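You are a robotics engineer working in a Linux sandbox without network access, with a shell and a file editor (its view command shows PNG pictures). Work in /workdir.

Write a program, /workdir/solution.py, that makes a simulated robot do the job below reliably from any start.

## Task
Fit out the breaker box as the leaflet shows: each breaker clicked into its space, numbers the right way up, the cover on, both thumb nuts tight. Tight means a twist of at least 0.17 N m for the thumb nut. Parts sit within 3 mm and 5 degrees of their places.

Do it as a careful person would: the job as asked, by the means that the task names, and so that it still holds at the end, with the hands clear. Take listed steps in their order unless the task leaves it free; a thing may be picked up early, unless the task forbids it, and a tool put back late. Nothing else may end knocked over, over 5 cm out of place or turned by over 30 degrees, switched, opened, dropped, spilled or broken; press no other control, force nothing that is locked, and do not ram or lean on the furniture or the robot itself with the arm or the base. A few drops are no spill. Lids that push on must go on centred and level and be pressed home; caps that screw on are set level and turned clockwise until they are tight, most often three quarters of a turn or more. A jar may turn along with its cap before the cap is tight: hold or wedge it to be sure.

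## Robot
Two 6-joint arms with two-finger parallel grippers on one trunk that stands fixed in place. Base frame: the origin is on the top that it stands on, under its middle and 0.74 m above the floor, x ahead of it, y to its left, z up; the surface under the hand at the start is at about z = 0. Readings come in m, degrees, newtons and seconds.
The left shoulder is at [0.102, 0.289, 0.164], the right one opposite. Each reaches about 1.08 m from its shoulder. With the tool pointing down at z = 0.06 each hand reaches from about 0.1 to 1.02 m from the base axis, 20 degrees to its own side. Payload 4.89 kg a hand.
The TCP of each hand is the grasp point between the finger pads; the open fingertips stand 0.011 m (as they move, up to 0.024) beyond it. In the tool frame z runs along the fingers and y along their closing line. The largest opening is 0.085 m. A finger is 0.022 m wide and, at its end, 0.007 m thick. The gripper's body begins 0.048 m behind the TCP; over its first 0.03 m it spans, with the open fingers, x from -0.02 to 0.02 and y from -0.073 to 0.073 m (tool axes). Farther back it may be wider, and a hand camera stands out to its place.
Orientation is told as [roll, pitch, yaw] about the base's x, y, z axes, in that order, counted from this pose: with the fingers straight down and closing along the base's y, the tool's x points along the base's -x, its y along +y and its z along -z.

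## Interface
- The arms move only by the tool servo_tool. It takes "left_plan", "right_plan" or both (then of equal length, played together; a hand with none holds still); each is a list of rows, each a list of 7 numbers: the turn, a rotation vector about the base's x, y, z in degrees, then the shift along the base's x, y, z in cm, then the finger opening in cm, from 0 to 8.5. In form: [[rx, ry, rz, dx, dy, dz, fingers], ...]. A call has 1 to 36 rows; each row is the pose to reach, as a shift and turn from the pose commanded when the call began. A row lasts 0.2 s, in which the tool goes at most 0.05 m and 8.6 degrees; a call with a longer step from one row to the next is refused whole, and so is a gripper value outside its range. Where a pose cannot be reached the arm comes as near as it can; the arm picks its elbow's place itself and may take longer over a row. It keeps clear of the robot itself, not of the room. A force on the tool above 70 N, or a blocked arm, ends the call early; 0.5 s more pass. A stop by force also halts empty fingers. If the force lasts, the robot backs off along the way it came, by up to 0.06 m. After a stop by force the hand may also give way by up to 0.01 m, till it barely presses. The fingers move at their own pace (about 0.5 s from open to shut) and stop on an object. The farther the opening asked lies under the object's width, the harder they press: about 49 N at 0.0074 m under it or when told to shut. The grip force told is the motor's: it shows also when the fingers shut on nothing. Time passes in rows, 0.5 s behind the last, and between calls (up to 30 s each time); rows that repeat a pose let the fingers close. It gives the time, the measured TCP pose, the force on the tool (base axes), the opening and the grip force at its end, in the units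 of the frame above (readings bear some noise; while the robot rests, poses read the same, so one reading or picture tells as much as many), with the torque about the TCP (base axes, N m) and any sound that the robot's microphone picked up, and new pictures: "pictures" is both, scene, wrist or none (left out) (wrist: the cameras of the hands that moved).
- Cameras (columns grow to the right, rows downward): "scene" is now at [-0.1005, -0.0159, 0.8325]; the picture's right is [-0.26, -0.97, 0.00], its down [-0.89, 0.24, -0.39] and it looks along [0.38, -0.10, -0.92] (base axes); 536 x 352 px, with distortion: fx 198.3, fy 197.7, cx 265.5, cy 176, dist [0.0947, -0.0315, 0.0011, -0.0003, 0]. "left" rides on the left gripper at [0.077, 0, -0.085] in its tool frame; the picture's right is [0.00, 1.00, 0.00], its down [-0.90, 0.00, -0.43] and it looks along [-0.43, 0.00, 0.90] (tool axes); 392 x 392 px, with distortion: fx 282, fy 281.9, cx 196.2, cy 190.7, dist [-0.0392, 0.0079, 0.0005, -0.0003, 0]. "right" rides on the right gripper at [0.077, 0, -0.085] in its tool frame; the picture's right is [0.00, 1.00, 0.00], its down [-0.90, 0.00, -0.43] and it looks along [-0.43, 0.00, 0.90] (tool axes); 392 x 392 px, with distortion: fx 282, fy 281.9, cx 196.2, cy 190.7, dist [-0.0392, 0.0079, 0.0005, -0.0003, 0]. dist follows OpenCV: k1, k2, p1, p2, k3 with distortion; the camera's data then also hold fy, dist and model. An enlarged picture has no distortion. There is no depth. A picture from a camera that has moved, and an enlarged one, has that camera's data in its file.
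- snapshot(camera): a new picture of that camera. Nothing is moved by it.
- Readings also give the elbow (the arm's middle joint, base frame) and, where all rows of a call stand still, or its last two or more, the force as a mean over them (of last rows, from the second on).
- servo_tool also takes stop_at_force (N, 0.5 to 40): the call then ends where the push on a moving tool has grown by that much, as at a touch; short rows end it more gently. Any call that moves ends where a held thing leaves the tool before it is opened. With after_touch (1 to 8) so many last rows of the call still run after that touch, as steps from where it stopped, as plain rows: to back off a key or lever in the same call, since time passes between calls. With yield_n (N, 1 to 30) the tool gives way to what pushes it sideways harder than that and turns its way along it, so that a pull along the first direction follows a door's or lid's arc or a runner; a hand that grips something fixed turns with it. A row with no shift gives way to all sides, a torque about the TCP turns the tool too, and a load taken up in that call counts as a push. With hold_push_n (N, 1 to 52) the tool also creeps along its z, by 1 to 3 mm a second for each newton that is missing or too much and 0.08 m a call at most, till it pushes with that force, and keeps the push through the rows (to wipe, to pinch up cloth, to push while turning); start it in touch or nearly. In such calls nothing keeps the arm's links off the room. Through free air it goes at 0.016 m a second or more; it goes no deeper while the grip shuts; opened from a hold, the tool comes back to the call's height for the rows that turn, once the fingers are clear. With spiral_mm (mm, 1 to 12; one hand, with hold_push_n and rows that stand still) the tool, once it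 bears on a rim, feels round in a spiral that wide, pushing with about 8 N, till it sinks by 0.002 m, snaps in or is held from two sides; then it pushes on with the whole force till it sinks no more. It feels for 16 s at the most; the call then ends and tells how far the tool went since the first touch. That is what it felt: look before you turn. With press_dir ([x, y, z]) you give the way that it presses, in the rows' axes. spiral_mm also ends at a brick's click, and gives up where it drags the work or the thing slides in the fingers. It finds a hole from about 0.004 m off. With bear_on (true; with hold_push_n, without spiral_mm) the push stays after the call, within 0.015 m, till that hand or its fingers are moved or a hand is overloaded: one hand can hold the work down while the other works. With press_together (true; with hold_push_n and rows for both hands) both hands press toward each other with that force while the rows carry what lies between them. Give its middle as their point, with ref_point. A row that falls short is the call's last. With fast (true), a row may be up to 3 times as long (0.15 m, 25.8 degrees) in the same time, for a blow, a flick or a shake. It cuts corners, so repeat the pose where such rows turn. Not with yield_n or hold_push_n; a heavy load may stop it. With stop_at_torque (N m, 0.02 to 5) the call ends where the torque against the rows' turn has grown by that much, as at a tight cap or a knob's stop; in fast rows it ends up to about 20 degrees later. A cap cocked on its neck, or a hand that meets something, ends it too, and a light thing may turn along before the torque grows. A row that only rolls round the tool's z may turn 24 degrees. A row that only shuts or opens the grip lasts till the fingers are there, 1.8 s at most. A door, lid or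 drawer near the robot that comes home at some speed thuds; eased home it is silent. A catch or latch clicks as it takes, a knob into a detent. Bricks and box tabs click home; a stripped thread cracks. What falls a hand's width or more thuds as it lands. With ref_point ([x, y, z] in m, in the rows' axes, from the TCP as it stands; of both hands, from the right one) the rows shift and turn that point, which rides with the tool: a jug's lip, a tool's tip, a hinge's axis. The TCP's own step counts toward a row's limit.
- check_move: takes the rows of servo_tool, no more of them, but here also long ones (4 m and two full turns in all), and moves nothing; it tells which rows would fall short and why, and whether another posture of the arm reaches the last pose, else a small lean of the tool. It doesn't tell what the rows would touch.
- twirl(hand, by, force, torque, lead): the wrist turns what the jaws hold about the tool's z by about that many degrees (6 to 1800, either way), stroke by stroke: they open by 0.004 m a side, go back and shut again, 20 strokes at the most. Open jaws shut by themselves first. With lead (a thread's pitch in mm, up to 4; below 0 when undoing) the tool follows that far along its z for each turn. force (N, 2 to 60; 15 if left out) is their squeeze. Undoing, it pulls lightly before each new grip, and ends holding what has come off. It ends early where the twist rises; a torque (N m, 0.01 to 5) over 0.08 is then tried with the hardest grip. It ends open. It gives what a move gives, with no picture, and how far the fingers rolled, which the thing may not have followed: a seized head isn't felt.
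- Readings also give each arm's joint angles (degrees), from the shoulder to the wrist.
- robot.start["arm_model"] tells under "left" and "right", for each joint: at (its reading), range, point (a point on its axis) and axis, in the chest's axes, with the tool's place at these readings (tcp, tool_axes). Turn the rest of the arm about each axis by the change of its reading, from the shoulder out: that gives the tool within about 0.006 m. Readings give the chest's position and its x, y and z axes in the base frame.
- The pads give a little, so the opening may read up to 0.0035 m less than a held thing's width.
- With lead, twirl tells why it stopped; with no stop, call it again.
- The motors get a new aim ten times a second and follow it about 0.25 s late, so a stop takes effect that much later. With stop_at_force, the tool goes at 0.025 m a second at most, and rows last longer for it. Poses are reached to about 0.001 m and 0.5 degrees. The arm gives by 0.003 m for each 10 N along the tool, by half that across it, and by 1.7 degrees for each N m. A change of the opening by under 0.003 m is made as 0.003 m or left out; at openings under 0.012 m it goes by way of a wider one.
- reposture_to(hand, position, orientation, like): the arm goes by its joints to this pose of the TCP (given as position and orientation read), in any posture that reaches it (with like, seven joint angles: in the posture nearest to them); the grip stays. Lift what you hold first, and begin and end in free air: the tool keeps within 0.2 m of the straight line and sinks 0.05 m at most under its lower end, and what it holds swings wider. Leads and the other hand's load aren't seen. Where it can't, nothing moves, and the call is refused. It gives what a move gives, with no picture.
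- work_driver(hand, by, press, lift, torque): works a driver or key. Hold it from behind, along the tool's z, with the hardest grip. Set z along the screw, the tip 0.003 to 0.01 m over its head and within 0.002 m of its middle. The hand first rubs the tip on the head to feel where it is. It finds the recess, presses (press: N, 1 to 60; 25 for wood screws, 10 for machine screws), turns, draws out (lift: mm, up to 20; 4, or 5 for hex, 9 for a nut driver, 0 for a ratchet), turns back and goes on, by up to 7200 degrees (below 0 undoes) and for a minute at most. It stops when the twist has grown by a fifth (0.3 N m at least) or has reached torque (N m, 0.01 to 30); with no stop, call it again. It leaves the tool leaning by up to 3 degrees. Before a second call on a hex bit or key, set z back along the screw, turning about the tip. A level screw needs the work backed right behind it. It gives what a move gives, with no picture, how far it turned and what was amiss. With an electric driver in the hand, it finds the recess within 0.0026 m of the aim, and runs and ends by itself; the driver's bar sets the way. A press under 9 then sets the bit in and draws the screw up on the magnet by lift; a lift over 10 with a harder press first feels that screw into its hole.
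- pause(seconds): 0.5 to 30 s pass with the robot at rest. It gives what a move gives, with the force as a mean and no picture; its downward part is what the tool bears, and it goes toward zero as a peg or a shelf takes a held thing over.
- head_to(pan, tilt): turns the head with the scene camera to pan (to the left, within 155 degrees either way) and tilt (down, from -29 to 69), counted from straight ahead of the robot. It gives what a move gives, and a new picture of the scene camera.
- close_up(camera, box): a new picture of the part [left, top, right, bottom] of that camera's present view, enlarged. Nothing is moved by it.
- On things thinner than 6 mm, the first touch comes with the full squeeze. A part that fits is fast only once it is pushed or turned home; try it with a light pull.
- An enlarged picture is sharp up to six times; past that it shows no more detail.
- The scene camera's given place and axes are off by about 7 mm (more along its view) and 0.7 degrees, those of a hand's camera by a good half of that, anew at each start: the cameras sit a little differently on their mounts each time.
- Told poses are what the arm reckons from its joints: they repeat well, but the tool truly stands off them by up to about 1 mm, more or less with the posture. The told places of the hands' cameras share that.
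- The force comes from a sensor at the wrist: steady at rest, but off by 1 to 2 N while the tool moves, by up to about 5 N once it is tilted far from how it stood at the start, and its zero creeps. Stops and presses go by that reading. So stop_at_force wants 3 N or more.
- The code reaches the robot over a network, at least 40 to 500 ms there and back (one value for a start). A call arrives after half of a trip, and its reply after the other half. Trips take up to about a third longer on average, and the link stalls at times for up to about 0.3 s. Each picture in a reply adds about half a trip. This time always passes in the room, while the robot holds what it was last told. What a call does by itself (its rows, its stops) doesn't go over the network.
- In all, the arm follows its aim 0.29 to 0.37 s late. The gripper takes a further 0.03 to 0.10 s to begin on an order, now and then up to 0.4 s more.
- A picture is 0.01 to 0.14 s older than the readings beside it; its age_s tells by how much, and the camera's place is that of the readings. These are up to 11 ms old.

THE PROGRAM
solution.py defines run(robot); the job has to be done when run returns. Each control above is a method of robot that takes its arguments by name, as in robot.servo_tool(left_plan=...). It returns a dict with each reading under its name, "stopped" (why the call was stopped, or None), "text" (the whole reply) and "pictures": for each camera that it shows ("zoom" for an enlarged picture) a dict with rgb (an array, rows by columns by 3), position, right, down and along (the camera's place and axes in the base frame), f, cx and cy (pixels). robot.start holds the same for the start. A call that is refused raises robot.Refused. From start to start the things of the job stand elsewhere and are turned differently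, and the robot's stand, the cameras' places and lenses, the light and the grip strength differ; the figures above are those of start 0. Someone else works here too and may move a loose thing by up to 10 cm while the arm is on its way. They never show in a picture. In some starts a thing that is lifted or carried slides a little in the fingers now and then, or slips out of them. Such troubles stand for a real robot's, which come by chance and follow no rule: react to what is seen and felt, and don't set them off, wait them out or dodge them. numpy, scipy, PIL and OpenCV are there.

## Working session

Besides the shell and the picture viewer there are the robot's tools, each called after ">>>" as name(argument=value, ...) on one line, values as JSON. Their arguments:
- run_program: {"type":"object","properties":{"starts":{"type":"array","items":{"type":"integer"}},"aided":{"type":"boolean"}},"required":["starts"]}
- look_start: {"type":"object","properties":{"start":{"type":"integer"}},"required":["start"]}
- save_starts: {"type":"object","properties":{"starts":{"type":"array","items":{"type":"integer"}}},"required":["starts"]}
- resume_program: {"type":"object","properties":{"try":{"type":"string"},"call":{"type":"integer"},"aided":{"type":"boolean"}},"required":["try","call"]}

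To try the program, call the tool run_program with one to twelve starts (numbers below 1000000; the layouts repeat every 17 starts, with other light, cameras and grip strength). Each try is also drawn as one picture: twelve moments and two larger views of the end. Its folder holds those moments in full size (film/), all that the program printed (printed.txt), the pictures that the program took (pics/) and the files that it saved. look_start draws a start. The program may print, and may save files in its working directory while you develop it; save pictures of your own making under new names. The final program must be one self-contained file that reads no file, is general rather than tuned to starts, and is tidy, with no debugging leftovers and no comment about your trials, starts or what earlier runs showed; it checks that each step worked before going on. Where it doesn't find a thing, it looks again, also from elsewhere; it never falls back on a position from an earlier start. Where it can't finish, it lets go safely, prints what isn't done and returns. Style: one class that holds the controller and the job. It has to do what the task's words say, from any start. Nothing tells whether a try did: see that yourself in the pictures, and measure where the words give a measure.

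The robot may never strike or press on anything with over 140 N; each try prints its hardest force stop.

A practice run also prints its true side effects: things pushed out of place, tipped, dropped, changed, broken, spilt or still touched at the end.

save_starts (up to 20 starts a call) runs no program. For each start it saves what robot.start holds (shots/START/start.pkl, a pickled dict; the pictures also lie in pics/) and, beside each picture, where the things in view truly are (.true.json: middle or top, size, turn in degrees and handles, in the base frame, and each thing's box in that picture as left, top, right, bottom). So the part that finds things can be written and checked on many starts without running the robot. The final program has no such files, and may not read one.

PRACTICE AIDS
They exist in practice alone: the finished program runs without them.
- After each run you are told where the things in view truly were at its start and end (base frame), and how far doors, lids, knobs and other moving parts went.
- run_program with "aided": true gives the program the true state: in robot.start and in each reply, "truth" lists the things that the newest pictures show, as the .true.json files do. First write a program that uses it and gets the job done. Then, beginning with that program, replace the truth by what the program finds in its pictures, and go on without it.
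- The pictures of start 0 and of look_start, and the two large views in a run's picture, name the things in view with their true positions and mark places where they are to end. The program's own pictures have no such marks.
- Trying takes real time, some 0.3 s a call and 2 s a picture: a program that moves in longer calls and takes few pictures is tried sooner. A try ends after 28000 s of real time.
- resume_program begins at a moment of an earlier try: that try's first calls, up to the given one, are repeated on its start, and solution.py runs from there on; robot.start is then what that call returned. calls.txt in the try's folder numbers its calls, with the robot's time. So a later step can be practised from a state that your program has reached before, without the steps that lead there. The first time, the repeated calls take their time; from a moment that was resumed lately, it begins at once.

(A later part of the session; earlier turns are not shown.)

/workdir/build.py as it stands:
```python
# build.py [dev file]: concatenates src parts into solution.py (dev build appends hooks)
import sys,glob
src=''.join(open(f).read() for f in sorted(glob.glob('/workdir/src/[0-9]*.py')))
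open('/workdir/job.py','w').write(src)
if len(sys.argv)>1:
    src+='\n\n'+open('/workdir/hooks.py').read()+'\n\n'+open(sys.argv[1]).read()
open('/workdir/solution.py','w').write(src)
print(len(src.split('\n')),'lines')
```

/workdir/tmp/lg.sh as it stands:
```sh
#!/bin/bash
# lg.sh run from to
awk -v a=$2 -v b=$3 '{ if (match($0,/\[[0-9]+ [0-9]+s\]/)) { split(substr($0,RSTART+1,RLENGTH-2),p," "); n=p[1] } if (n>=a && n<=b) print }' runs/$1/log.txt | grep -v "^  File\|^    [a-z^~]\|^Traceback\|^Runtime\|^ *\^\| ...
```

>>> run_program(starts=[35,37,38,39,40,41,42,44,47,48,49,50], aided=true)

```text
start 35: the program ran to its end; ended at 1803 s after 673 calls; force stops 0; side effects: none; picture: runs/022_start35/film.png
truly, at the start (base frame, m): breaker box middle [0.262, -0.005, 0.034], turned 38.0 degrees; slotted steel cover middle [0.334, -0.343, 0.036], turned -85.0 degrees; ground-fault breaker middle [0.199, 0.206, 0.021], turned -108.0 degrees; single breaker middle [0.309, 0.437, 0.018], turned 95.0 degrees; ground-fault breaker middle [0.366, 0.389, 0.021], turned 84.0 degrees; single breaker middle [0.34, 0.224, 0.044], turned -90.0 degrees; single breaker middle [0.207, 0.291, 0.021], turned 120.0 degrees; ground-fault breaker middle [0.427, 0.296, 0.017], turned 0.0 degrees; thumb nut middle [0.022, -0.204, 0.008], turned 52.0 degrees; thumb nut middle [0.2, -0.424, 0.017], turned 146.0 degrees; leaflet middle [0.56, 0.0, 0.133], turned -90.0 degrees; breaker board middle [0.285, 0.31, 0.005], turned -90.0 degrees
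truly, at the end (base frame, m): breaker box middle [0.263, -0.004, 0.034], turned 37.0 degrees; slotted steel cover middle [0.263, -0.003, 0.07], turned 37.0 degrees; ground-fault breaker middle [0.334, 0.05, 0.046], turned 37.0 degrees; single breaker middle [0.314, 0.035, 0.046], turned 38.0 degrees; double breaker middle [0.243, -0.019, 0.046], turned 37.0 degrees; ground-fault breaker middle [0.274, 0.004, 0.046], turned 37.0 degrees; single breaker middle [0.213, -0.042, 0.046], turned 37.0 degrees; single breaker middle [0.294, 0.019, 0.046], turned 38.0 degrees; ground-fault breaker middle [0.193, -0.058, 0.046], turned 37.0 degrees; thumb nut middle [0.222, 0.05, 0.067], turned 41.0 degrees; thumb nut middle [0.305, -0.058, 0.067], turned -165.0 degrees
[145 361s] the ground-fault has slipped out
[170 440s] the ground-fault has slipped out
[301 713s] the single has slipped out
[366 844s] the single has slipped out
[391 914s] the single has slipped out
[437 1019s] the single has slipped out

start 37: the program ran to its end; ended at 1585 s after 530 calls; force stops 0; side effects: none; picture: runs/022_start37/film.png
truly, at the start (base frame, m): breaker box middle [0.264, -0.023, 0.034], turned 144.0 degrees; slotted steel cover middle [0.331, -0.344, 0.036], turned -101.0 degrees; ground-fault breaker middle [0.24, 0.171, 0.044], turned -84.0 degrees; single breaker middle [0.331, 0.348, 0.044], turned -84.0 degrees; ground-fault breaker middle [0.337, 0.291, 0.044], turned -84.0 degrees; single breaker middle [0.384, 0.172, 0.021], turned -74.0 degrees; single breaker middle [0.233, 0.232, 0.044], turned -84.0 degrees; ground-fault breaker middle [0.344, 0.234, 0.044], turned -84.0 degrees; thumb nut middle [0.211, -0.225, 0.017], turned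 149.0 degrees; thumb nut middle [0.199, -0.342, 0.017], turned -32.0 degrees; leaflet middle [0.56, -0.05, 0.133], turned -90.0 degrees; cover board middle [0.302, -0.338, 0.012], turned -101.0 degrees; breaker board middle [0.286, 0.257, 0.005], turned -84.0 degrees; work light cord middle [0.819, -0.436, 0.052]
truly, at the end (base frame, m): breaker box middle [0.263, -0.023, 0.034], turned 143.0 degrees; slotted steel cover middle [0.264, -0.023, 0.07], turned 143.0 degrees; ground-fault breaker middle [0.334, -0.076, 0.046], turned 143.0 degrees; single breaker middle [0.232, 0.0, 0.046], turned 143.0 degrees; double breaker middle [0.283, -0.038, 0.046], turned 143.0 degrees; ground-fault breaker middle [0.192, 0.03, 0.046], turned 143.0 degrees; single breaker middle [0.212, 0.015, 0.046], turned 143.0 degrees; single breaker middle [0.314, -0.061, 0.046], turned 143.0 degrees; ground-fault breaker middle [0.253, -0.015, 0.046], turned 143.0 degrees; thumb nut middle [0.304, 0.032, 0.067], turned 64.0 degrees; thumb nut middle [0.223, -0.077, 0.067], turned -72.0 degrees
[48 147s] the left arm doesn't reach the double that way
[113 319s] the ground-fault has slipped out
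[323 788s] the ground-fault doesn't go into its place

start 38: the program ran to its end; ended at 1740 s after 603 calls; force stops 0; side effects: none; picture: runs/022_start38/film.png
truly, at the start (base frame, m): breaker box middle [0.294, -0.018, 0.034], turned -17.0 degrees; slotted steel cover middle [0.35, -0.355, 0.036], turned -94.0 degrees; ground-fault breaker middle [0.262, 0.184, 0.021], turned 44.0 degrees; single breaker middle [0.426, 0.385, 0.016], turned 35.0 degrees; double breaker middle [0.223, 0.352, 0.034], turned 101.0 degrees; ground-fault breaker middle [0.412, 0.291, 0.018], turned 0.0 degrees; single breaker middle [0.34, 0.174, 0.044], turned -90.0 degrees; single breaker middle [0.23, 0.242, 0.044], turned -90.0 degrees; ground-fault breaker middle [0.417, 0.214, 0.018], turned 0.0 degrees; thumb nut middle [0.153, -0.281, 0.008], turned 57.0 degrees; thumb nut middle [0.197, -0.304, 0.011], turned 21.0 degrees; leaflet middle [0.56, -0.05, 0.133], turned -90.0 degrees; breaker board middle [0.285, 0.26, 0.005], turned -90.0 degrees
truly, at the end (base frame, m): breaker box middle [0.293, -0.018, 0.034], turned -17.0 degrees; slotted steel cover middle [0.294, -0.017, 0.07], turned -17.0 degrees; ground-fault breaker middle [0.378, -0.044, 0.046], turned -17.0 degrees; single breaker middle [0.354, -0.037, 0.046], turned -17.0 degrees; double breaker middle [0.269, -0.011, 0.046], turned -17.0 degrees; ground-fault breaker middle [0.208, 0.008, 0.046], turned -17.0 degrees; single breaker middle [0.233, 0.0, 0.046], turned -17.0 degrees; single breaker middle [0.33, -0.029, 0.046], turned -17.0 degrees; ground-fault breaker middle [0.306, -0.022, 0.046], turned -17.0 degrees; thumb nut middle [0.313, 0.047, 0.067], turned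 109.0 degrees; thumb nut middle [0.274, -0.083, 0.067], turned 43.0 degrees
[163 394s] the ground-fault has slipped out
[312 708s] the single has slipped out
[376 839s] the single has slipped out
[474 1228s] the right arm doesn't reach the nut that way
[514 1323s] the nut has slipped out
[540 1384s] the nut has slipped out
[565 1488s] the nut has slipped out

start 39: the program ran to its end; ended at 1618 s after 618 calls; force stops 0; side effects: none; picture: runs/022_start39/film.png
truly, at the start (base frame, m): breaker box middle [0.306, -0.058, 0.034], turned -122.0 degrees; slotted steel cover middle [0.335, -0.382, 0.036], turned -80.0 degrees; ground-fault breaker middle [0.219, 0.157, 0.021], turned -96.0 degrees; single breaker middle [0.342, 0.373, 0.018], turned 84.0 degrees; ground-fault breaker middle [0.331, 0.277, 0.044], turned -96.0 degrees; single breaker middle [0.343, 0.149, 0.021], turned -110.0 degrees; single breaker middle [0.216, 0.243, 0.044], turned -96.0 degrees; ground-fault breaker middle [0.324, 0.22, 0.044], turned -96.0 degrees; thumb nut middle [0.197, -0.31, 0.017], turned -129.0 degrees; thumb nut middle [0.09, -0.221, 0.008], turned -146.0 degrees; leaflet middle [0.56, -0.05, 0.133], turned -90.0 degrees; breaker board middle [0.273, 0.255, 0.005], turned -96.0 degrees
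truly, at the end (base frame, m): breaker box middle [0.306, -0.057, 0.034], turned -122.0 degrees; slotted steel cover middle [0.307, -0.058, 0.07], turned -122.0 degrees; ground-fault breaker middle [0.259, -0.132, 0.046], turned -122.0 degrees; single breaker middle [0.286, -0.089, 0.046], turned -122.0 degrees; double breaker middle [0.32, -0.035, 0.046], turned -122.0 degrees; ground-fault breaker middle [0.3, -0.068, 0.046], turned -122.0 degrees; single breaker middle [0.273, -0.111, 0.046], turned -122.0 degrees; single breaker middle [0.34, -0.003, 0.046], turned -122.0 degrees; ground-fault breaker middle [0.353, 0.019, 0.046], turned -122.0 degrees; thumb nut middle [0.249, -0.021, 0.067], turned -81.0 degrees; thumb nut middle [0.364, -0.093, 0.067], turned -152.0 degrees
[50 139s] the left arm doesn't reach the double that way
[58 158s] the left arm doesn't reach the double that way
[117 288s] the double has slipped out
[141 350s] the double has slipped out
[165 422s] the double has slipped out
[183 472s] the double has been moved
[370 787s] the single has slipped out
[553 1143s] the nut has slipped out

start 40: the program ran to its end; ended at 1940 s after 662 calls; force stops 0; side effects: none; picture: runs/022_start40/film.png
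truly, at the start (base frame, m): breaker box middle [0.287, -0.083, 0.034], turned -9.0 degrees; slotted steel cover middle [0.332, -0.356, 0.036], turned -87.0 degrees; ground-fault breaker middle [0.249, 0.133, 0.017], turned -90.0 degrees; single breaker middle [0.347, 0.394, 0.017], turned 90.0 degrees; double breaker middle [0.205, 0.339, 0.034], turned 134.0 degrees; ground-fault breaker middle [0.426, 0.31, 0.012], turned -39.0 degrees; single breaker middle [0.423, 0.17, 0.013], turned -1.0 degrees; single breaker middle [0.202, 0.256, 0.021], turned -180.0 degrees; ground-fault breaker middle [0.374, 0.219, 0.021], turned 90.0 degrees; thumb nut middle [0.106, -0.271, 0.008], turned 89.0 degrees; leaflet middle [0.56, -0.05, 0.133], turned -90.0 degrees; breaker board middle [0.285, 0.26, 0.005], turned -90.0 degrees
truly, at the end (base frame, m): breaker box middle [0.287, -0.083, 0.034], turned -9.0 degrees; slotted steel cover middle [0.287, -0.083, 0.07], turned -9.0 degrees; ground-fault breaker middle [0.299, -0.085, 0.046], turned -9.0 degrees; single breaker middle [0.349, -0.093, 0.046], turned -9.0 degrees; double breaker middle [0.262, -0.079, 0.046], turned -9.0 degrees; ground-fault breaker middle [0.199, -0.069, 0.046], turned -9.0 degrees; single breaker middle [0.324, -0.089, 0.046], turned -9.0 degrees; single breaker middle [0.224, -0.073, 0.046], turned -9.0 degrees; ground-fault breaker middle [0.374, -0.097, 0.046], turned -9.0 degrees; thumb nut middle [0.089, -0.185, 0.008], turned 13.0 degrees; thumb nut middle [0.298, -0.016, 0.067], turned 96.0 degrees
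[117 360s] the double has slipped out
[144 454s] the double has slipped out
[189 582s] the double has slipped out
[400 1091s] the ground-fault has slipped out
[520 1414s] the single has slipped out
Stopped, as no way was found to bring the nut to its place. Not done: the lower nut.

start 41: the program ran to its end; ended at 1217 s after 406 calls; force stops 0; side effects: none; picture: runs/022_start41/film.png
truly, at the start (base frame, m): breaker box middle [0.266, -0.07, 0.034], turned 31.0 degrees; slotted steel cover middle [0.348, -0.375, 0.036], turned -90.0 degrees; ground-fault breaker middle [0.244, 0.146, 0.018], turned -92.0 degrees; single breaker middle [0.354, 0.375, 0.021], turned 84.0 degrees; ground-fault breaker middle [0.329, 0.303, 0.044], turned -88.0 degrees; single breaker middle [0.351, 0.174, 0.021], turned -44.0 degrees; single breaker middle [0.224, 0.264, 0.021], turned -2.0 degrees; ground-fault breaker middle [0.332, 0.245, 0.044], turned -88.0 degrees; thumb nut middle [0.159, -0.256, 0.008], turned -131.0 degrees; thumb nut middle [0.097, -0.281, 0.008], turned 133.0 degrees; leaflet middle [0.551, 0.014, 0.133], turned -90.0 degrees; breaker board middle [0.275, 0.272, 0.005], turned -88.0 degrees
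truly, at the end (base frame, m): breaker box middle [0.265, -0.069, 0.034], turned 31.0 degrees; slotted steel cover middle [0.266, -0.07, 0.07], turned 31.0 degrees; ground-fault breaker middle [0.341, -0.024, 0.046], turned 31.0 degrees; single breaker middle [0.32, -0.037, 0.046], turned 31.0 degrees; double breaker middle [0.243, -0.082, 0.046], turned 31.0 degrees; ground-fault breaker middle [0.276, -0.063, 0.046], turned 30.0 degrees; single breaker middle [0.21, -0.102, 0.046], turned 31.0 degrees; single breaker middle [0.298, -0.05, 0.046], turned 31.0 degrees; ground-fault breaker middle [0.189, -0.115, 0.046], turned 31.0 degrees; thumb nut middle [0.23, -0.011, 0.067], turned -161.0 degrees; thumb nut middle [0.3, -0.128, 0.067], turned 122.0 degrees
[73 192s] the double has slipped out

start 42: the program ran to its end; ended at 1927 s after 682 calls; force stops 0; side effects: none; picture: runs/022_start42/film.png
truly, at the start (base frame, m): breaker box middle [0.248, -0.122, 0.034], turned 113.0 degrees; slotted steel cover middle [0.285, -0.431, 0.036], turned -101.0 degrees; ground-fault breaker middle [0.154, 0.107, 0.044], turned -92.0 degrees; single breaker middle [0.229, 0.305, 0.019], turned 88.0 degrees; double breaker middle [0.104, 0.294, 0.033], turned 178.0 degrees; ground-fault breaker middle [0.268, 0.211, 0.044], turned -92.0 degrees; single breaker middle [0.329, 0.088, 0.019], turned -2.0 degrees; single breaker middle [0.156, 0.169, 0.044], turned -92.0 degrees; ground-fault breaker middle [0.259, 0.14, 0.021], turned -174.0 degrees; thumb nut middle [0.09, -0.306, 0.008], turned 116.0 degrees; cover board middle [0.256, -0.425, 0.012], turned -101.0 degrees; leaflet middle [0.51, -0.1, 0.133], turned -90.0 degrees
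truly, at the end (base frame, m): 
[118 281s] the ground-fault has slipped out
[187 459s] the ground-fault has slipped out
[276 671s] the single has slipped out
[320 779s] the single has slipped out
[364 879s] the single has slipped out
[386 944s] the single has slipped out
[508 1284s] the left arm doesn't reach the nut that way
[517 1304s] the left arm doesn't reach the nut that way
[524 1318s] the left arm fell short of its aim
[532 1334s] the left arm doesn't reach the nut that way
[550 1387s] the nut has slipped out
[579 1492s] the nut has slipped out
[582 1497s] the left arm fell short of its aim
[653 1850s] the nut has slipped out
[677 1915s] the nut has slipped out
Stopped, as no way was found to bring the nut to its place. Not done: the lower nut.

start 44: the program ran to its end; ended at 1706 s after 599 calls; force stops 0; side effects: none; picture: runs/022_start44/film.png
truly, at the start (base frame, m): breaker box middle [0.291, -0.021, 0.034], turned -162.0 degrees; slotted steel cover middle [0.332, -0.284, 0.036], turned -91.0 degrees; ground-fault breaker middle [0.244, 0.175, 0.021], turned -142.0 degrees; single breaker middle [0.33, 0.396, 0.017], turned 90.0 degrees; double breaker middle [0.201, 0.32, 0.034], turned 165.0 degrees; ground-fault breaker middle [0.341, 0.263, 0.021], turned -85.0 degrees; single breaker middle [0.386, 0.166, 0.021], turned -53.0 degrees; single breaker middle [0.23, 0.242, 0.044], turned -90.0 degrees; ground-fault breaker middle [0.418, 0.243, 0.013], turned -3.0 degrees; thumb nut middle [0.114, -0.248, 0.008], turned 177.0 degrees; leaflet middle [0.56, -0.05, 0.133], turned -90.0 degrees; breaker board middle [0.285, 0.26, 0.005], turned -90.0 degrees; cover board middle [0.302, -0.283, 0.012], turned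 -91.0 degrees
truly, at the end (base frame, m): breaker box middle [0.29, -0.021, 0.034], turned -162.0 degrees; slotted steel cover middle [0.29, -0.02, 0.07], turned -162.0 degrees; ground-fault breaker middle [0.278, -0.024, 0.046], turned -162.0 degrees; single breaker middle [0.23, -0.04, 0.046], turned -162.0 degrees; double breaker middle [0.314, -0.013, 0.046], turned -162.0 degrees; ground-fault breaker middle [0.206, -0.048, 0.046], turned -162.0 degrees; single breaker middle [0.254, -0.032, 0.046], turned -162.0 degrees; single breaker middle [0.351, -0.001, 0.046], turned -162.0 degrees; ground-fault breaker middle [0.375, 0.007, 0.046], turned -162.0 degrees; thumb nut middle [0.311, -0.085, 0.067], turned -164.0 degrees; thumb nut middle [0.269, 0.044, 0.067], turned 40.0 degrees
[135 310s] the ground-fault has slipped out
[241 582s] the ground-fault has slipped out
[290 706s] the single has slipped out
[467 1094s] the single has slipped out

start 47: the program ran to its end; ended at 1208 s after 423 calls; force stops 0; side effects: none; picture: runs/022_start47/film.png
truly, at the start (base frame, m): breaker box middle [0.313, 0.043, 0.034], turned 5.0 degrees; slotted steel cover middle [0.343, -0.291, 0.036], turned -91.0 degrees; ground-fault breaker middle [0.23, 0.18, 0.044], turned -90.0 degrees; single breaker middle [0.403, 0.387, 0.018], turned 43.0 degrees; double breaker middle [0.236, 0.393, 0.03], turned 90.0 degrees; ground-fault breaker middle [0.417, 0.271, 0.018], turned 0.0 degrees; single breaker middle [0.34, 0.174, 0.044], turned -90.0 degrees; single breaker middle [0.23, 0.242, 0.044], turned -90.0 degrees; ground-fault breaker middle [0.34, 0.231, 0.044], turned -90.0 degrees; thumb nut middle [0.123, -0.221, 0.008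], turned -31.0 degrees; thumb nut middle [0.221, -0.232, 0.017], turned -8.0 degrees; leaflet middle [0.56, -0.05, 0.133], turned -90.0 degrees; breaker board middle [0.285, 0.26, 0.005], turned -90.0 degrees
truly, at the end (base frame, m): breaker box middle [0.312, 0.043, 0.034], turned 6.0 degrees; slotted steel cover middle [0.312, 0.043, 0.07], turned 5.0 degrees; ground-fault breaker middle [0.325, 0.044, 0.046], turned 5.0 degrees; single breaker middle [0.375, 0.049, 0.046], turned 6.0 degrees; double breaker middle [0.287, 0.041, 0.046], turned 6.0 degrees; ground-fault breaker middle [0.4, 0.052, 0.046], turned 6.0 degrees; single breaker middle [0.35, 0.047, 0.046], turned 5.0 degrees; single breaker middle [0.249, 0.037, 0.046], turned 5.0 degrees; ground-fault breaker middle [0.223, 0.034, 0.046], turned 6.0 degrees; thumb nut middle [0.319, -0.025, 0.067], turned 5.0 degrees; thumb nut middle [0.305, 0.111, 0.067], turned -64.0 degrees
[142 298s] the ground-fault has slipped out
[160 350s] the ground-fault has been moved
[265 534s] the single has slipped out
[290 604s] the single has slipped out

start 48: the program ran to its end; ended at 1319 s after 442 calls; force stops 0; side effects: none; picture: runs/022_start48/film.png
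truly, at the start (base frame, m): breaker box middle [0.308, 0.008, 0.034], turned 169.0 degrees; slotted steel cover middle [0.316, -0.293, 0.036], turned -83.0 degrees; ground-fault breaker middle [0.21, 0.271, 0.044], turned -94.0 degrees; single breaker middle [0.332, 0.428, 0.044], turned -94.0 degrees; double breaker middle [0.205, 0.424, 0.034], turned 55.0 degrees; ground-fault breaker middle [0.328, 0.372, 0.044], turned -94.0 degrees; single breaker middle [0.319, 0.257, 0.044], turned -94.0 degrees; single breaker middle [0.215, 0.333, 0.044], turned -94.0 degrees; ground-fault breaker middle [0.299, 0.316, 0.021], turned 129.0 degrees; thumb nut middle [0.113, -0.18, 0.008], turned 155.0 degrees; thumb nut middle [0.018, -0.206, 0.008], turned 38.0 degrees; leaflet middle [0.56, 0.05, 0.133], turned -90.0 degrees
truly, at the end (base frame, m): breaker box middle [0.308, 0.009, 0.034], turned 169.0 degrees; slotted steel cover middle [0.308, 0.01, 0.07], turned 169.0 degrees; ground-fault breaker middle [0.295, 0.011, 0.046], turned 169.0 degrees; single breaker middle [0.27, 0.016, 0.046], turned 169.0 degrees; double breaker middle [0.333, 0.004, 0.046], turned 169.0 degrees; ground-fault breaker middle [0.395, -0.008, 0.046], turned 169.0 degrees; single breaker middle [0.37, -0.003, 0.046], turned 169.0 degrees; single breaker middle [0.245, 0.021, 0.046], turned 169.0 degrees; ground-fault breaker middle [0.22, 0.026, 0.046], turned 169.0 degrees; thumb nut middle [0.295, -0.058, 0.067], turned 166.0 degrees; thumb nut middle [0.32, 0.076, 0.067], turned 28.0 degrees
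[184 456s] the ground-fault has slipped out
[294 693s] the single has slipped out

start 49: the program ran to its end; ended at 1202 s after 403 calls; force stops 0; side effects: none; picture: runs/022_start49/film.png
truly, at the start (base frame, m): breaker box middle [0.278, 0.049, 0.034], turned -77.0 degrees; slotted steel cover middle [0.333, -0.274, 0.036], turned -92.0 degrees; ground-fault breaker middle [0.232, 0.265, 0.044], turned -91.0 degrees; single breaker middle [0.417, 0.464, 0.018], turned 35.0 degrees; ground-fault breaker middle [0.345, 0.371, 0.044], turned -91.0 degrees; single breaker middle [0.367, 0.257, 0.021], turned 158.0 degrees; single breaker middle [0.245, 0.326, 0.021], turned -2.0 degrees; ground-fault breaker middle [0.343, 0.313, 0.044], turned -91.0 degrees; thumb nut middle [0.15, -0.188, 0.008], turned 109.0 degrees; thumb nut middle [0.215, -0.333, 0.017], turned -120.0 degrees; cover board middle [0.303, -0.274, 0.012], turned -92.0 degrees; work light cord middle [0.819, -0.336, 0.052]; leaflet middle [0.551, 0.051, 0.133], turned -91.0 degrees
truly, at the end (base frame, m): breaker box middle [0.277, 0.049, 0.034], turned -78.0 degrees; slotted steel cover middle [0.277, 0.05, 0.07], turned -78.0 degrees; ground-fault breaker middle [0.258, 0.136, 0.046], turned -78.0 degrees; single breaker middle [0.264, 0.111, 0.046], turned -78.0 degrees; double breaker middle [0.272, 0.074, 0.046], turned -78.0 degrees; ground-fault breaker middle [0.28, 0.037, 0.046], turned -78.0 degrees; single breaker middle [0.291, -0.013, 0.046], turned -78.0 degrees; single breaker middle [0.286, 0.012, 0.046], turned -77.0 degrees; ground-fault breaker middle [0.296, -0.038, 0.046], turned -78.0 degrees; thumb nut middle [0.344, 0.064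, 0.067], turned 149.0 degrees; thumb nut middle [0.211, 0.035, 0.067], turned -55.0 degrees
[74 181s] the double has slipped out
[263 541s] the left arm doesn't reach the single that way
[282 616s] the single has slipped out
[286 624s] the right arm fell short of its aim

start 50: the program ran to its end; ended at 1567 s after 551 calls; force stops 0; side effects: none; picture: runs/022_start50/film.png
truly, at the start (base frame, m): breaker box middle [0.304, -0.029, 0.034], turned -105.0 degrees; slotted steel cover middle [0.347, -0.369, 0.036], turned -92.0 degrees; ground-fault breaker middle [0.225, 0.163, 0.044], turned -88.0 degrees; single breaker middle [0.332, 0.367, 0.019], turned 92.0 degrees; double breaker middle [0.149, 0.295, 0.03], turned -178.0 degrees; ground-fault breaker middle [0.295, 0.286, 0.021], turned 144.0 degrees; single breaker middle [0.41, 0.17, 0.018], turned 2.0 degrees; single breaker middle [0.222, 0.225, 0.044], turned -88.0 degrees; ground-fault breaker middle [0.333, 0.218, 0.044], turned -88.0 degrees; thumb nut middle [0.147, -0.319, 0.008], turned -102.0 degrees; leaflet middle [0.56, -0.05, 0.133], turned -90.0 degrees; breaker board middle [0.277, 0.245, 0.005], turned -88.0 degrees
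truly, at the end (base frame, m): breaker box middle [0.304, -0.03, 0.034], turned -104.0 degrees; slotted steel cover middle [0.304, -0.029, 0.07], turned -105.0 degrees; ground-fault breaker middle [0.326, 0.056, 0.046], turned -105.0 degrees; single breaker middle [0.288, -0.091, 0.046], turned -104.0 degrees; double breaker middle [0.31, -0.005, 0.046], turned -104.0 degrees; ground-fault breaker middle [0.281, -0.116, 0.046], turned -104.0 degrees; single breaker middle [0.294, -0.067, 0.046], turned -105.0 degrees; single breaker middle [0.319, 0.032, 0.046], turned -104.0 degrees; ground-fault breaker middle [0.3, -0.042, 0.046], turned -104.0 degrees; thumb nut middle [0.238, -0.013, 0.067], turned 122.0 degrees; thumb nut middle [0.369, -0.047, 0.067], turned 7.0 degrees
[58 184s] the double has slipped out
[192 460s] the ground-fault has slipped out
[216 535s] the ground-fault has slipped out
[409 942s] the left arm doesn't reach the nut that way
[416 954s] the left arm fell short of its aim
[424 966s] the left arm doesn't reach the nut that way
[460 1204s] the right arm doesn't reach the nut that way
[468 1220s] the right arm doesn't reach the nut that way
[470 1223s] the right arm fell short of its aim
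[476 1236s] the right arm doesn't reach the nut that way
[513 1318s] the nut has slipped out
```

```bash
cd /workdir; python build.py; grep -h "END real" runs/022_*/log.txt; tmp/lg.sh 022_start50 395 520 330 | grep -v "^      \* .*servo_tool .*\[\]$"
```

```text
1807 lines
[673 1803s] END real 4321
[530 1585s] END real 4035
[603 1739s] END real 4338
[618 1618s] END real 4019
[662 1940s] END real 4275
[406 1217s] END real 3099
[682 1927s] END real 4455
[599 1706s] END real 4135
[423 1208s] END real 3092
[442 1318s] END real 3399
[403 1202s] END real 3215
[551 1567s] END real 3732
   refit cover@[304.8, -29.4, 71.2] tilt 0 True 0.86/595 0.86/594 0.86/594 v [116, 117] moved 1.2
   confirm cover True seat [303.6, -29.2, 71.0]
[401 911s] === install nut [0.0, 68.0, 58.0] real 2228
[401 911s] plan left nut@[145.4, -317.6, 11.3] tilt 0 w25 lean 0 SEAT cpu 0.1
   refit nut@[147.4, -318.5, 8.1] tilt 0 True 0.89/150 0.88/150 0.63/182 v [118, 119] moved 3.9
   refit nut@[70.4, -309.2, 8.1] tilt 0 True 0.94/158 0.94/160 0.74/190 v [118, 119] moved 3.9
[407 936s] plan left nut@[147.4, -318.5, 8.1] tilt 0 w25 lean 0 SEAT cpu 0.1
      * [409 942s] check_move left p [148.2, -318.8, 89.2] F [0.4, 0.0, 0.4] T [0.01, 0.08, 0.02] open 40.8 ['left hand would fall short: row 1, 2, 3, 4, 5 (row 1: the arm would meet the other arm; short by 0.009 m and 0.0 degrees; another posture of the arm reaches the last pose)']
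[409 942s] MISHAP the left arm doesn't reach the nut that way  v 119 lost None
[411 945s] plan left nut@[147.4, -318.5, 8.1] tilt 0 w25 lean 0 SEAT cpu 0.1
   refit nut@[147.1, -318.8, 8.0] tilt 0 True 0.95/158 0.94/155 0.72/185 v [120, 121] moved 0.5
   refit nut@[69.9, -309.5, 8.0] tilt 0 True 0.90/161 0.90/161 0.68/182 v [120, 121] moved 0.6
[415 951s] plan left nut@[147.1, -318.8, 8.0] tilt 0 w25 lean 0 SEAT cpu 0.2
      * [416 954s] servo_tool left p [155.4, -330.3, 85.9] F [0.2, 0.5, 0.2] T [-0.06, 0.04, 0.02] open 41.2 ['left hand out of reach, approached as far as the arm can: row 4 (row 4: the arm would meet the other arm; short by 0.004 m and 4.0 degrees)']
[416 954s] MISHAP the left arm fell short of its aim  v 121 lost None
[418 956s] plan left nut@[147.1, -318.8, 8.0] tilt 0 w25 lean 0 SEAT cpu 0.2
   refit nut@[147.4, -318.5, 8.0] tilt 0 True 0.97/153 0.96/151 0.73/183 v [122, 123] moved 0.4
   refit nut@[69.8, -309.5, 8.0] tilt 0 True 0.92/158 0.93/159 0.72/187 v [122, 123] moved 0.1
[422 962s] plan left nut@[147.4, -318.5, 8.0] tilt 0 w25 lean 0 SEAT cpu 0.1
      * [424 966s] check_move left p [147.3, -318.0, 89.4] F [0.4, 0.2, 0.2] T [-0.03, 0.07, 0.0] open 41.2 ["left hand would fall short: row 2, 3, 4 (row 2: the arm would meet the robot's body; short by 0.008 m and 0.0 degrees; another posture of the arm reaches the last pose)"]
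[424 966s] MISHAP the left arm doesn't reach the nut that way  v 123 lost None
[426 969s] plan left nut@[147.4, -318.5, 8.0] tilt 0 w25 lean 0 SEAT cpu 0.1
   refit nut@[147.5, -318.8, 8.0] tilt 0 True 0.98/154 0.97/157 0.75/187 v [124, 125] moved 0.3
   refit nut@[70.1, -309.6, 8.0] tilt 0 True 0.91/158 0.91/158 0.71/184 v [124, 125] moved 0.3
[430 976s] plan left nut@[147.5, -318.8, 8.0] tilt 0 w25 lean 0 SEAT cpu 0.2
   hover 0.96/75 v 126
   grip v127 0.98/59 marks 58 change [-0.2, -0.1, -0.0] [-0.0, 0.0, -0.0] open 24.8
   load v128 0.97/58 change [-0.3, 0.0, -0.3] [-0.0, -0.8, -0.0] vs ideal [-0.3, -0.1, -0.3] [-0.0, -0.6, -0.0] open 24.8
   box v128 0.79/437 change [-0.2, 1.0, -0.0] 0.35
      * [442 1000s] servo_tool left p [-4.5, 70.9, 95.1] F [-0.2, 0.5, 1.0] T [-0.03, 0.08, 0.03] open 24.8 ["stopped in row 5 (left hand): the force on the tool changed by as much as was asked; the commanded pose now lies on the row's line, as far along as the tool got"]
      * [445 1004s] servo_tool left p [-0.0, 68.0, 92.6] F [-0.2, -0.1, 1.2] T [-0.01, 0.04, 0.01] open 24.8 ["stopped in row 5 (left hand): the force on the tool changed by as much as was asked; the commanded pose now lies on the row's line, as far along as the tool got"]
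      * [446 1055s] twirl left p [-0.3, 68.3, 90.0] F [-0.3, 0.2, 0.2] T [-0.04, 0.06, 0.01] open 37.6 ['fingers rolled: 720.0', 'strokes: 6']
      * [447 1106s] twirl left p [-0.4, 67.9, 87.5] F [-0.2, 0.3, -0.4] T [-0.03, 0.05, 0.01] open 37.6 ['fingers rolled: 720.0', 'strokes: 6']
      * [448 1158s] twirl left p [-0.4, 68.2, 85.0] F [-0.1, 0.6, -0.0] T [0.02, 0.1, 0.01] open 37.6 ['fingers rolled: 720.0', 'strokes: 6']
      * [449 1171s] twirl left p [-0.4, 67.8, 85.0] F [-0.3, 0.8, -0.1] T [0.0, 0.14, -0.01] open 37.2 ['fingers rolled: 8.0', 'strokes: 2', 'stopped: the twist at the wrist rose to the torque asked for']
   confirm nut True seat [370.3, -46.7, 67.0]
[451 1174s] === install nut [0.0, -68.0, 58.0] real 2834
[451 1174s] plan right nut@[70.1, -309.6, 8.0] tilt 0 w25 lean 45 to [156.0, -197.0] lean 45 up 1 cpu 1.2
   refit nut@[70.2, -309.1, 8.6] tilt 0 True 0.94/150 0.93/149 0.68/180 v [129, 130] moved 0.8
[458 1199s] plan right nut@[70.2, -309.1, 8.6] tilt 0 w25 lean 45 to [156.0, -197.0] lean 45 up 1 cpu 1.5
      * [460 1204s] check_move right p [77.3, -257.6, 76.6] F [1.2, -1.8, 0.0] T [0.18, 0.14, -0.15] open 40.8 ["right hand would fall short: row 5, 6, 7 (row 5: the arm would meet the robot's body; short by 0.012 m and 0.0 degrees; another posture of the arm reaches the last pose)"]
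[460 1204s] MISHAP the right arm doesn't reach the nut that way  v 130 lost None
[462 1207s] plan right nut@[70.2, -309.1, 8.6] tilt 0 w25 lean 45 to [156.0, -197.0] lean 45 up 1 cpu 1.3
   refit nut@[69.9, -309.3, 8.0] tilt 0 True 0.97/149 0.97/150 0.73/182 v [131, 132] moved 0.7
[466 1216s] plan right nut@[69.9, -309.3, 8.0] tilt 0 w25 lean 45 to [156.0, -197.0] lean 45 up 1 cpu 1.5
      * [468 1220s] check_move right p [54.7, -259.5, 76.2] F [1.7, -1.5, 0.6] T [0.19, 0.21, -0.11] open 41.2 ["right hand would fall short: row 4, 5, 6, 7, 8 (row 4: the arm would meet the robot's body; short by 0.016 m and 0.0 degrees; no clear posture reaches the last pose from here; it does with the tool turned by [-12.0, 4
[468 1220s] MISHAP the right arm doesn't reach the nut that way  v 132 lost None
      * [470 1223s] servo_tool right p [45.3, -228.2, 108.3] F [1.5, -2.2, 0.2] T [0.23, 0.16, -0.07] open 41.2 ["right hand out of reach, approached as far as the arm can: row 3 (row 3: the arm would meet the robot's body; short by 0.014 m and 0.0 degrees)"]
[470 1223s] MISHAP the right arm fell short of its aim  v 132 lost None
[470 1223s] plan right nut@[69.9, -309.3, 8.0] tilt 0 w25 lean 30 to [156.0, -197.0] lean 30 up 1 cpu 0.8
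   refit nut@[69.8, -309.4, 8.0] tilt 0 True 0.96/150 0.94/150 0.69/182 v [133, 134] moved 0.2
[474 1230s] plan right nut@[69.8, -309.4, 8.0] tilt 0 w25 lean 60 to [156.0, -197.0] lean 60 up 1 cpu 1.5
      * [476 1236s] check_move right p [106.9, -253.5, 60.4] F [1.1, -0.6, 0.5] T [0.08, 0.05, -0.19] open 41.2 ["right hand would fall short: row 5, 6, 7, 8 (row 5: the arm would meet the robot's body; short by 0.015 m and 0.0 degrees; another posture of the arm reaches the last pose)"]
[476 1236s] MISHAP the right arm doesn't reach the nut that way  v 134 lost None
[478 1239s] plan right nut@[69.8, -309.4, 8.0] tilt 0 w25 lean 30 to [156.0, -197.0] lean 30 up 1 cpu 1.1
   refit nut@[70.1, -309.3, 8.3] tilt 0 True 0.97/150 0.97/150 0.69/182 v [135, 136] moved 0.5
[482 1247s] plan right nut@[70.1, -309.3, 8.3] tilt 0 w25 lean 30 to [156.0, -197.0] lean 30 up 1 cpu 1.2
   hover 0.89/80 v 137
   grip v138 0.78/60 marks 53 change [-0.4, -0.1, -0.0] [-0.0, 0.0, 0.0] open 24.8
   load v139 0.96/53 change [0.1, -0.0, 0.1] [0.0, -0.1, -0.0] vs ideal [-0.3, -0.1, 0.4] [0.0, -0.4, -0.0] open 24.8
      * [496 1274s] servo_tool right p [156.4, -184.4, 31.4] F [1.5, -0.7, 0.5] T [0.14, 0.18, -0.07] open 24.8 ["stopped in row 9 (right hand): the force on the tool changed by as much as was asked; the commanded pose now lies on the row's line, as far along as the tool got"]
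[498 1277s] plan left nut@[156.5, -195.9, 8.4] tilt 0 w25 lean 0 SEAT cpu 0.2
   refit nut@[156.3, -196.0, 8.0] tilt 0 True 0.92/154 0.89/152 0.63/184 v [140, 141] moved 0.4
[504 1301s] plan left nut@[156.3, -196.0, 8.0] tilt 0 w25 lean 0 SEAT cpu 0.2
   hover 0.97/75 v 142
   grip v143 1.00/59 marks 59 change [-0.1, -0.1, -0.1] [-0.0, -0.0, -0.0] open 24.8
   INDUCED DROP row 5 of 8
[513 1318s] MISHAP the nut has slipped out  v 143 lost [238.0, -12.0, 97.0]
```

```bash
cd /workdir; tmp/lg.sh 022_start42 495 700 300 | grep -v "^      \* .*servo_tool .*\[\]$" | grep -v twirl
```

```text
[498 1237s] plan left nut@[176.9, -355.8, 16.8] tilt 0 w25 lean 0 SEAT cpu 0.1
   refit nut@[176.1, -356.4, 16.4] tilt 0 True 0.99/149 0.99/147 0.70/179 v [149, 150] moved 1.1
   refit nut@[89.7, -306.9, 8.0] tilt 0 True 0.94/150 0.94/150 0.71/179 v [149, 150] moved 1.6
[505 1275s] plan left nut@[176.1, -356.4, 16.4] tilt 0 w25 lean 0 SEAT cpu 0.1
      * [508 1284s] check_move left p [177.8, -357.7, 97.2] F [-0.4, 0.3, 0.2] T [-0.03, -0.05, 0.01] open 40.8 ['left hand would fall short: row 1, 2, 3, 4, 5, 6, 7 (row 1: the arm would meet the other arm; short by 0.013 m and 0.0 degrees; another posture of the arm reaches the last pose)']
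[508 1284s] MISHAP the left arm doesn't reach the nut that way  v 150 lost None
[510 1287s] plan left nut@[176.1, -356.4, 16.4] tilt 0 w25 lean 0 SEAT cpu 0.1
   refit nut@[176.2, -356.2, 16.3] tilt 0 True 1.00/134 1.00/134 0.77/166 v [151, 152] moved 0.2
   refit nut@[89.7, -306.7, 8.0] tilt 0 True 1.00/144 1.00/144 0.74/172 v [151, 152] moved 0.2
[514 1296s] plan left nut@[176.2, -356.2, 16.3] tilt 0 w25 lean 0 SEAT cpu 0.1
      * [517 1304s] check_move left p [176.5, -356.6, 96.9] F [-0.4, 0.2, -0.3] T [-0.02, -0.04, 0.01] open 41.2 ["left hand would fall short: row 4 (row 4: the arm would meet the robot's body; short by 0.012 m and 0.0 degrees; another posture of the arm reaches the last pose)"]
[517 1304s] MISHAP the left arm doesn't reach the nut that way  v 152 lost None
[519 1307s] plan left nut@[176.2, -356.2, 16.3] tilt 0 w25 lean 0 SEAT cpu 0.1
   refit nut@[176.5, -356.3, 16.4] tilt 0 True 0.95/154 0.95/154 0.71/186 v [153, 154] moved 0.4
   refit nut@[91.6, -307.4, 9.1] tilt 0 True 0.87/92 0.90/81 0.69/93 v [153, 154] moved 2.2
[523 1314s] plan left nut@[176.5, -356.3, 16.4] tilt 0 w25 lean 0 SEAT cpu 0.1
      * [524 1318s] servo_tool left p [173.9, -349.6, 100.4] F [-0.4, 0.4, -0.2] T [-0.07, -0.03, 0.02] open 40.8 ['left hand out of reach, approached as far as the arm can: row 9 (row 9: the arm would meet the other arm; short by 0.004 m and 9.0 degrees)']
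[524 1318s] MISHAP the left arm fell short of its aim  v 154 lost None
[526 1321s] plan left nut@[176.5, -356.3, 16.4] tilt 0 w25 lean 0 SEAT cpu 0.1
   refit nut@[176.3, -356.4, 16.4] tilt 0 True 0.99/137 0.99/137 0.78/169 v [155, 156] moved 0.3
   refit nut@[89.5, -307.1, 8.0] tilt 0 True 0.97/142 0.95/142 0.71/171 v [155, 156] moved 2.4
[530 1328s] plan left nut@[176.3, -356.4, 16.4] tilt 0 w25 lean 0 SEAT cpu 0.1
      * [532 1334s] check_move left p [177.8, -355.3, 97.1] F [-0.3, 0.7, -0.3] T [-0.09, -0.02, 0.01] open 40.8 ["left hand would fall short: row 4 (row 4: the arm would meet the robot's body; short by 0.017 m and 0.0 degrees; another posture of the arm reaches the last pose)"]
[532 1334s] MISHAP the left arm doesn't reach the nut that way  v 156 lost None
[534 1337s] plan right nut@[89.5, -307.1, 8.0] tilt 0 w25 lean 45 to [293.0, -288.0] lean 45 up 1 cpu 1.5
   refit nut@[176.7, -355.2, 17.2] tilt 0 True 0.94/157 0.92/157 0.68/178 v [157, 158] moved 1.6
   refit nut@[90.7, -305.4, 8.0] tilt 0 True 0.95/150 0.96/150 0.68/182 v [157, 158] moved 2.1
[540 1367s] plan right nut@[90.7, -305.4, 8.0] tilt 0 w25 lean 45 to [293.0, -288.0] lean 45 up 1 cpu 1.7
   hover 0.94/73 v 159
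   grip v160 0.93/44 marks 39 change [0.3, 0.1, 0.1] [0.0, -0.0, 0.0] open 24.0
      * [549 1386s] servo_tool right p [232.5, -334.8, 87.4] F [-0.2, -1.6, -1.5] T [0.12, 0.08, 0.02] open 0.0 ['stopped in row 7 (right hand): the held thing left the tool; the commanded pose is now the measured one']
[550 1387s] MISHAP the nut has slipped out  v 160 lost [223.0, -338.0, 61.0]
[562 1416s] detect FALLEN ['nut'] [0.063, 0.383, -0.498, -0.178] cpu 17 1 v [161, 162, 163, 164] ['nut@[181.9, -311.6, 17.4] tilt 0 m1.80']
[562 1416s] plan left nut@[181.9, -311.6, 17.4] tilt 0 w25 lean 0 SEAT cpu 0.2
   refit nut@[176.5, -356.4, 16.7] tilt 0 True 0.99/154 0.99/154 0.75/186 v [165, 166] moved 1.3
   refit nut@[181.1, -311.5, 16.6] tilt 0 True 0.94/145 0.94/147 0.68/179 v [165, 166] moved 1.1
[570 1476s] plan left nut@[181.1, -311.5, 16.6] tilt 0 w25 lean 0 SEAT cpu 0.1
   hover 0.99/75 v 167
   grip v168 1.00/60 marks 60 change [0.3, -0.0, -0.1] [-0.0, -0.0, 0.0] open 24.8
      * [578 1491s] servo_tool left p [181.0, -311.5, 98.2] F [-0.7, 0.4, -0.6] T [-0.04, -0.08, -0.01] open 0.0 ['stopped in row 5 (left hand): the held thing left the tool; the commanded pose is now the measured one']
[579 1492s] MISHAP the nut has slipped out  v 168 lost [181.0, -312.0, 77.0]
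      * [582 1497s] servo_tool left p [181.0, -311.6, 185.8] F [-1.0, -0.1, -0.5] T [0.01, -0.13, -0.01] open 8.0 ['left hand out of reach, approached as far as the arm can: row 2 (row 2: the arm would meet the other arm; short by 0.014 m and 0.0 degrees)']
[582 1497s] MISHAP the left arm fell short of its aim  v 168 lost [181.0, -312.0, 77.0]
[591 1524s] detect FALLEN ['nut'] [0.021, 0.341, -0.472, -0.152] cpu 18 1 v [169, 170, 171, 172] ['nut@[178.0, -310.2, 16.8] tilt 0 m1.89']
[591 1524s] plan left nut@[178.0, -310.2, 16.8] tilt 0 w25 lean 0 SEAT cpu 0.2
   refit nut@[176.6, -356.4, 16.8] tilt 0 True 0.97/158 0.98/158 0.76/188 v [173, 174] moved 0.2
   refit nut@[177.1, -310.3, 16.8] tilt 0 True 0.97/149 0.97/149 0.71/181 v [173, 174] moved 0.9
[598 1577s] plan left nut@[177.1, -310.3, 16.8] tilt 0 w25 lean 0 SEAT cpu 0.2
   hover 0.97/74 v 175
   grip v176 0.98/58 marks 58 change [0.3, 0.0, -0.1] [-0.0, -0.0, 0.0] open 24.8
   load v177 0.99/58 change [-0.1, 0.0, 0.3] [0.0, 0.1, -0.0] vs ideal [-0.4, 0.0, -0.2] [0.0, 0.0, -0.0] open 24.8
   box v177 0.79/531 change [1.2, 0.5, -0.0] 0.55
      * [610 1597s] servo_tool left p [-0.2, 62.6, 94.8] F [0.7, 0.7, 1.4] T [-0.04, -0.13, 0.02] open 24.8 ["stopped in row 4 (left hand): the force on the tool changed by as much as was asked; the commanded pose now lies on the row's line, as far along as the tool got"]
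      * [613 1602s] servo_tool left p [0.9, 67.9, 92.3] F [0.9, 0.6, 1.0] T [-0.07, -0.12, 0.0] open 24.4 ["stopped in row 4 (left hand): the force on the tool changed by as much as was asked; the commanded pose now lies on the row's line, as far along as the tool got"]
   confirm nut True seat [185.4, -149.3, 66.6]
[619 1773s] === install nut [0.0, -68.0, 58.0] real 4173
[619 1773s] plan right nut@[176.6, -356.4, 16.8] tilt 0 w25 lean 30 to [353.0, -268.0] lean 30 up 1 cpu 1.8
   refit nut@[177.0, -356.2, 16.5] tilt 0 True 0.97/148 0.97/148 0.69/180 v [178, 179] moved 0.5
[625 1798s] plan right nut@[177.0, -356.2, 16.5] tilt 0 w25 lean 30 to [353.0, -268.0] lean 30 up 1 cpu 1.5
   hover 0.98/60 v 180
   grip v181 0.91/44 marks 41 change [-0.2, 0.2, 0.0] [0.0, 0.0, 0.0] open 24.8
   load v182 0.78/41 change [0.1, 0.0, -0.1] [-0.0, -0.0, -0.0] vs ideal [-0.1, 0.2, -0.2] [0.0, -0.1, 0.0] open 24.8
      * [638 1823s] servo_tool right p [355.8, -278.6, 30.1] F [0.3, -1.1, 2.4] T [0.04, -0.06, 0.01] open 24.8 ["stopped in row 9 (right hand): the force on the tool changed by as much as was asked; the commanded pose now lies on the row's line, as far along as the tool got"]
[640 1826s] plan right nut@[353.1, -267.8, 7.6] tilt 0 w25 lean 0 SEAT cpu 0.1
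   refit nut@[352.9, -268.1, 8.0] tilt 0 True 0.99/147 0.99/147 0.69/179 v [183, 184] moved 0.6
[644 1832s] plan right nut@[352.9, -268.1, 8.0] tilt 0 w25 lean 0 SEAT cpu 0.1
   hover 0.95/73 v 185
   grip v186 1.00/59 marks 59 change [-0.0, 0.2, -0.1] [0.0, -0.0, -0.0] open 24.8
   INDUCED DROP row 3 of 10
      * [653 1850s] servo_tool right p [-109.0, -61.1, 117.8] F [-1.2, -0.2, 0.2] T [0.19, 0.08, 0.0] open 45.6 ['heard: thud']
[653 1850s] MISHAP the nut has slipped out  v 186 lost [347.0, -197.0, 98.0]
[664 1875s] detect FALLEN ['nut'] [0.187, 0.507, -0.357, -0.037] cpu 14 1 v [187, 188, 189, 190] ['nut@[353.8, -240.2, 8.0] tilt 0 m1.61']
[664 1875s] plan right nut@[353.8, -240.2, 8.0] tilt 0 w25 lean 15 to [353.0, -268.0] lean 15 up 1 cpu 2.0
   refit nut@[353.6, -240.1, 8.0] tilt 0 True 0.94/139 0.93/140 0.65/172 v [191, 192] moved 0.3
[668 1899s] plan right nut@[353.6, -240.1, 8.0] tilt 0 w25 lean 15 to [353.0, -268.0] lean 15 up 1 cpu 2.0
   hover 1.00/60 v 193
   grip v194 0.88/42 marks 38 change [0.0, 0.2, 0.0] [0.0, 0.0, 0.0] open 24.4
      * [676 1913s] servo_tool right p [356.4, -244.6, 93.0] F [0.4, -1.0, 0.2] T [0.18, 0.05, 0.02] open 0.0 ['stopped in row 5 (right hand): the held thing left the tool; the commanded pose is now the measured one']
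[677 1915s] MISHAP the nut has slipped out  v 194 lost [353.0, -240.0, 68.0]
LookupError: no way was found to bring the nut to its place
[682 1927s] END real 4455
```

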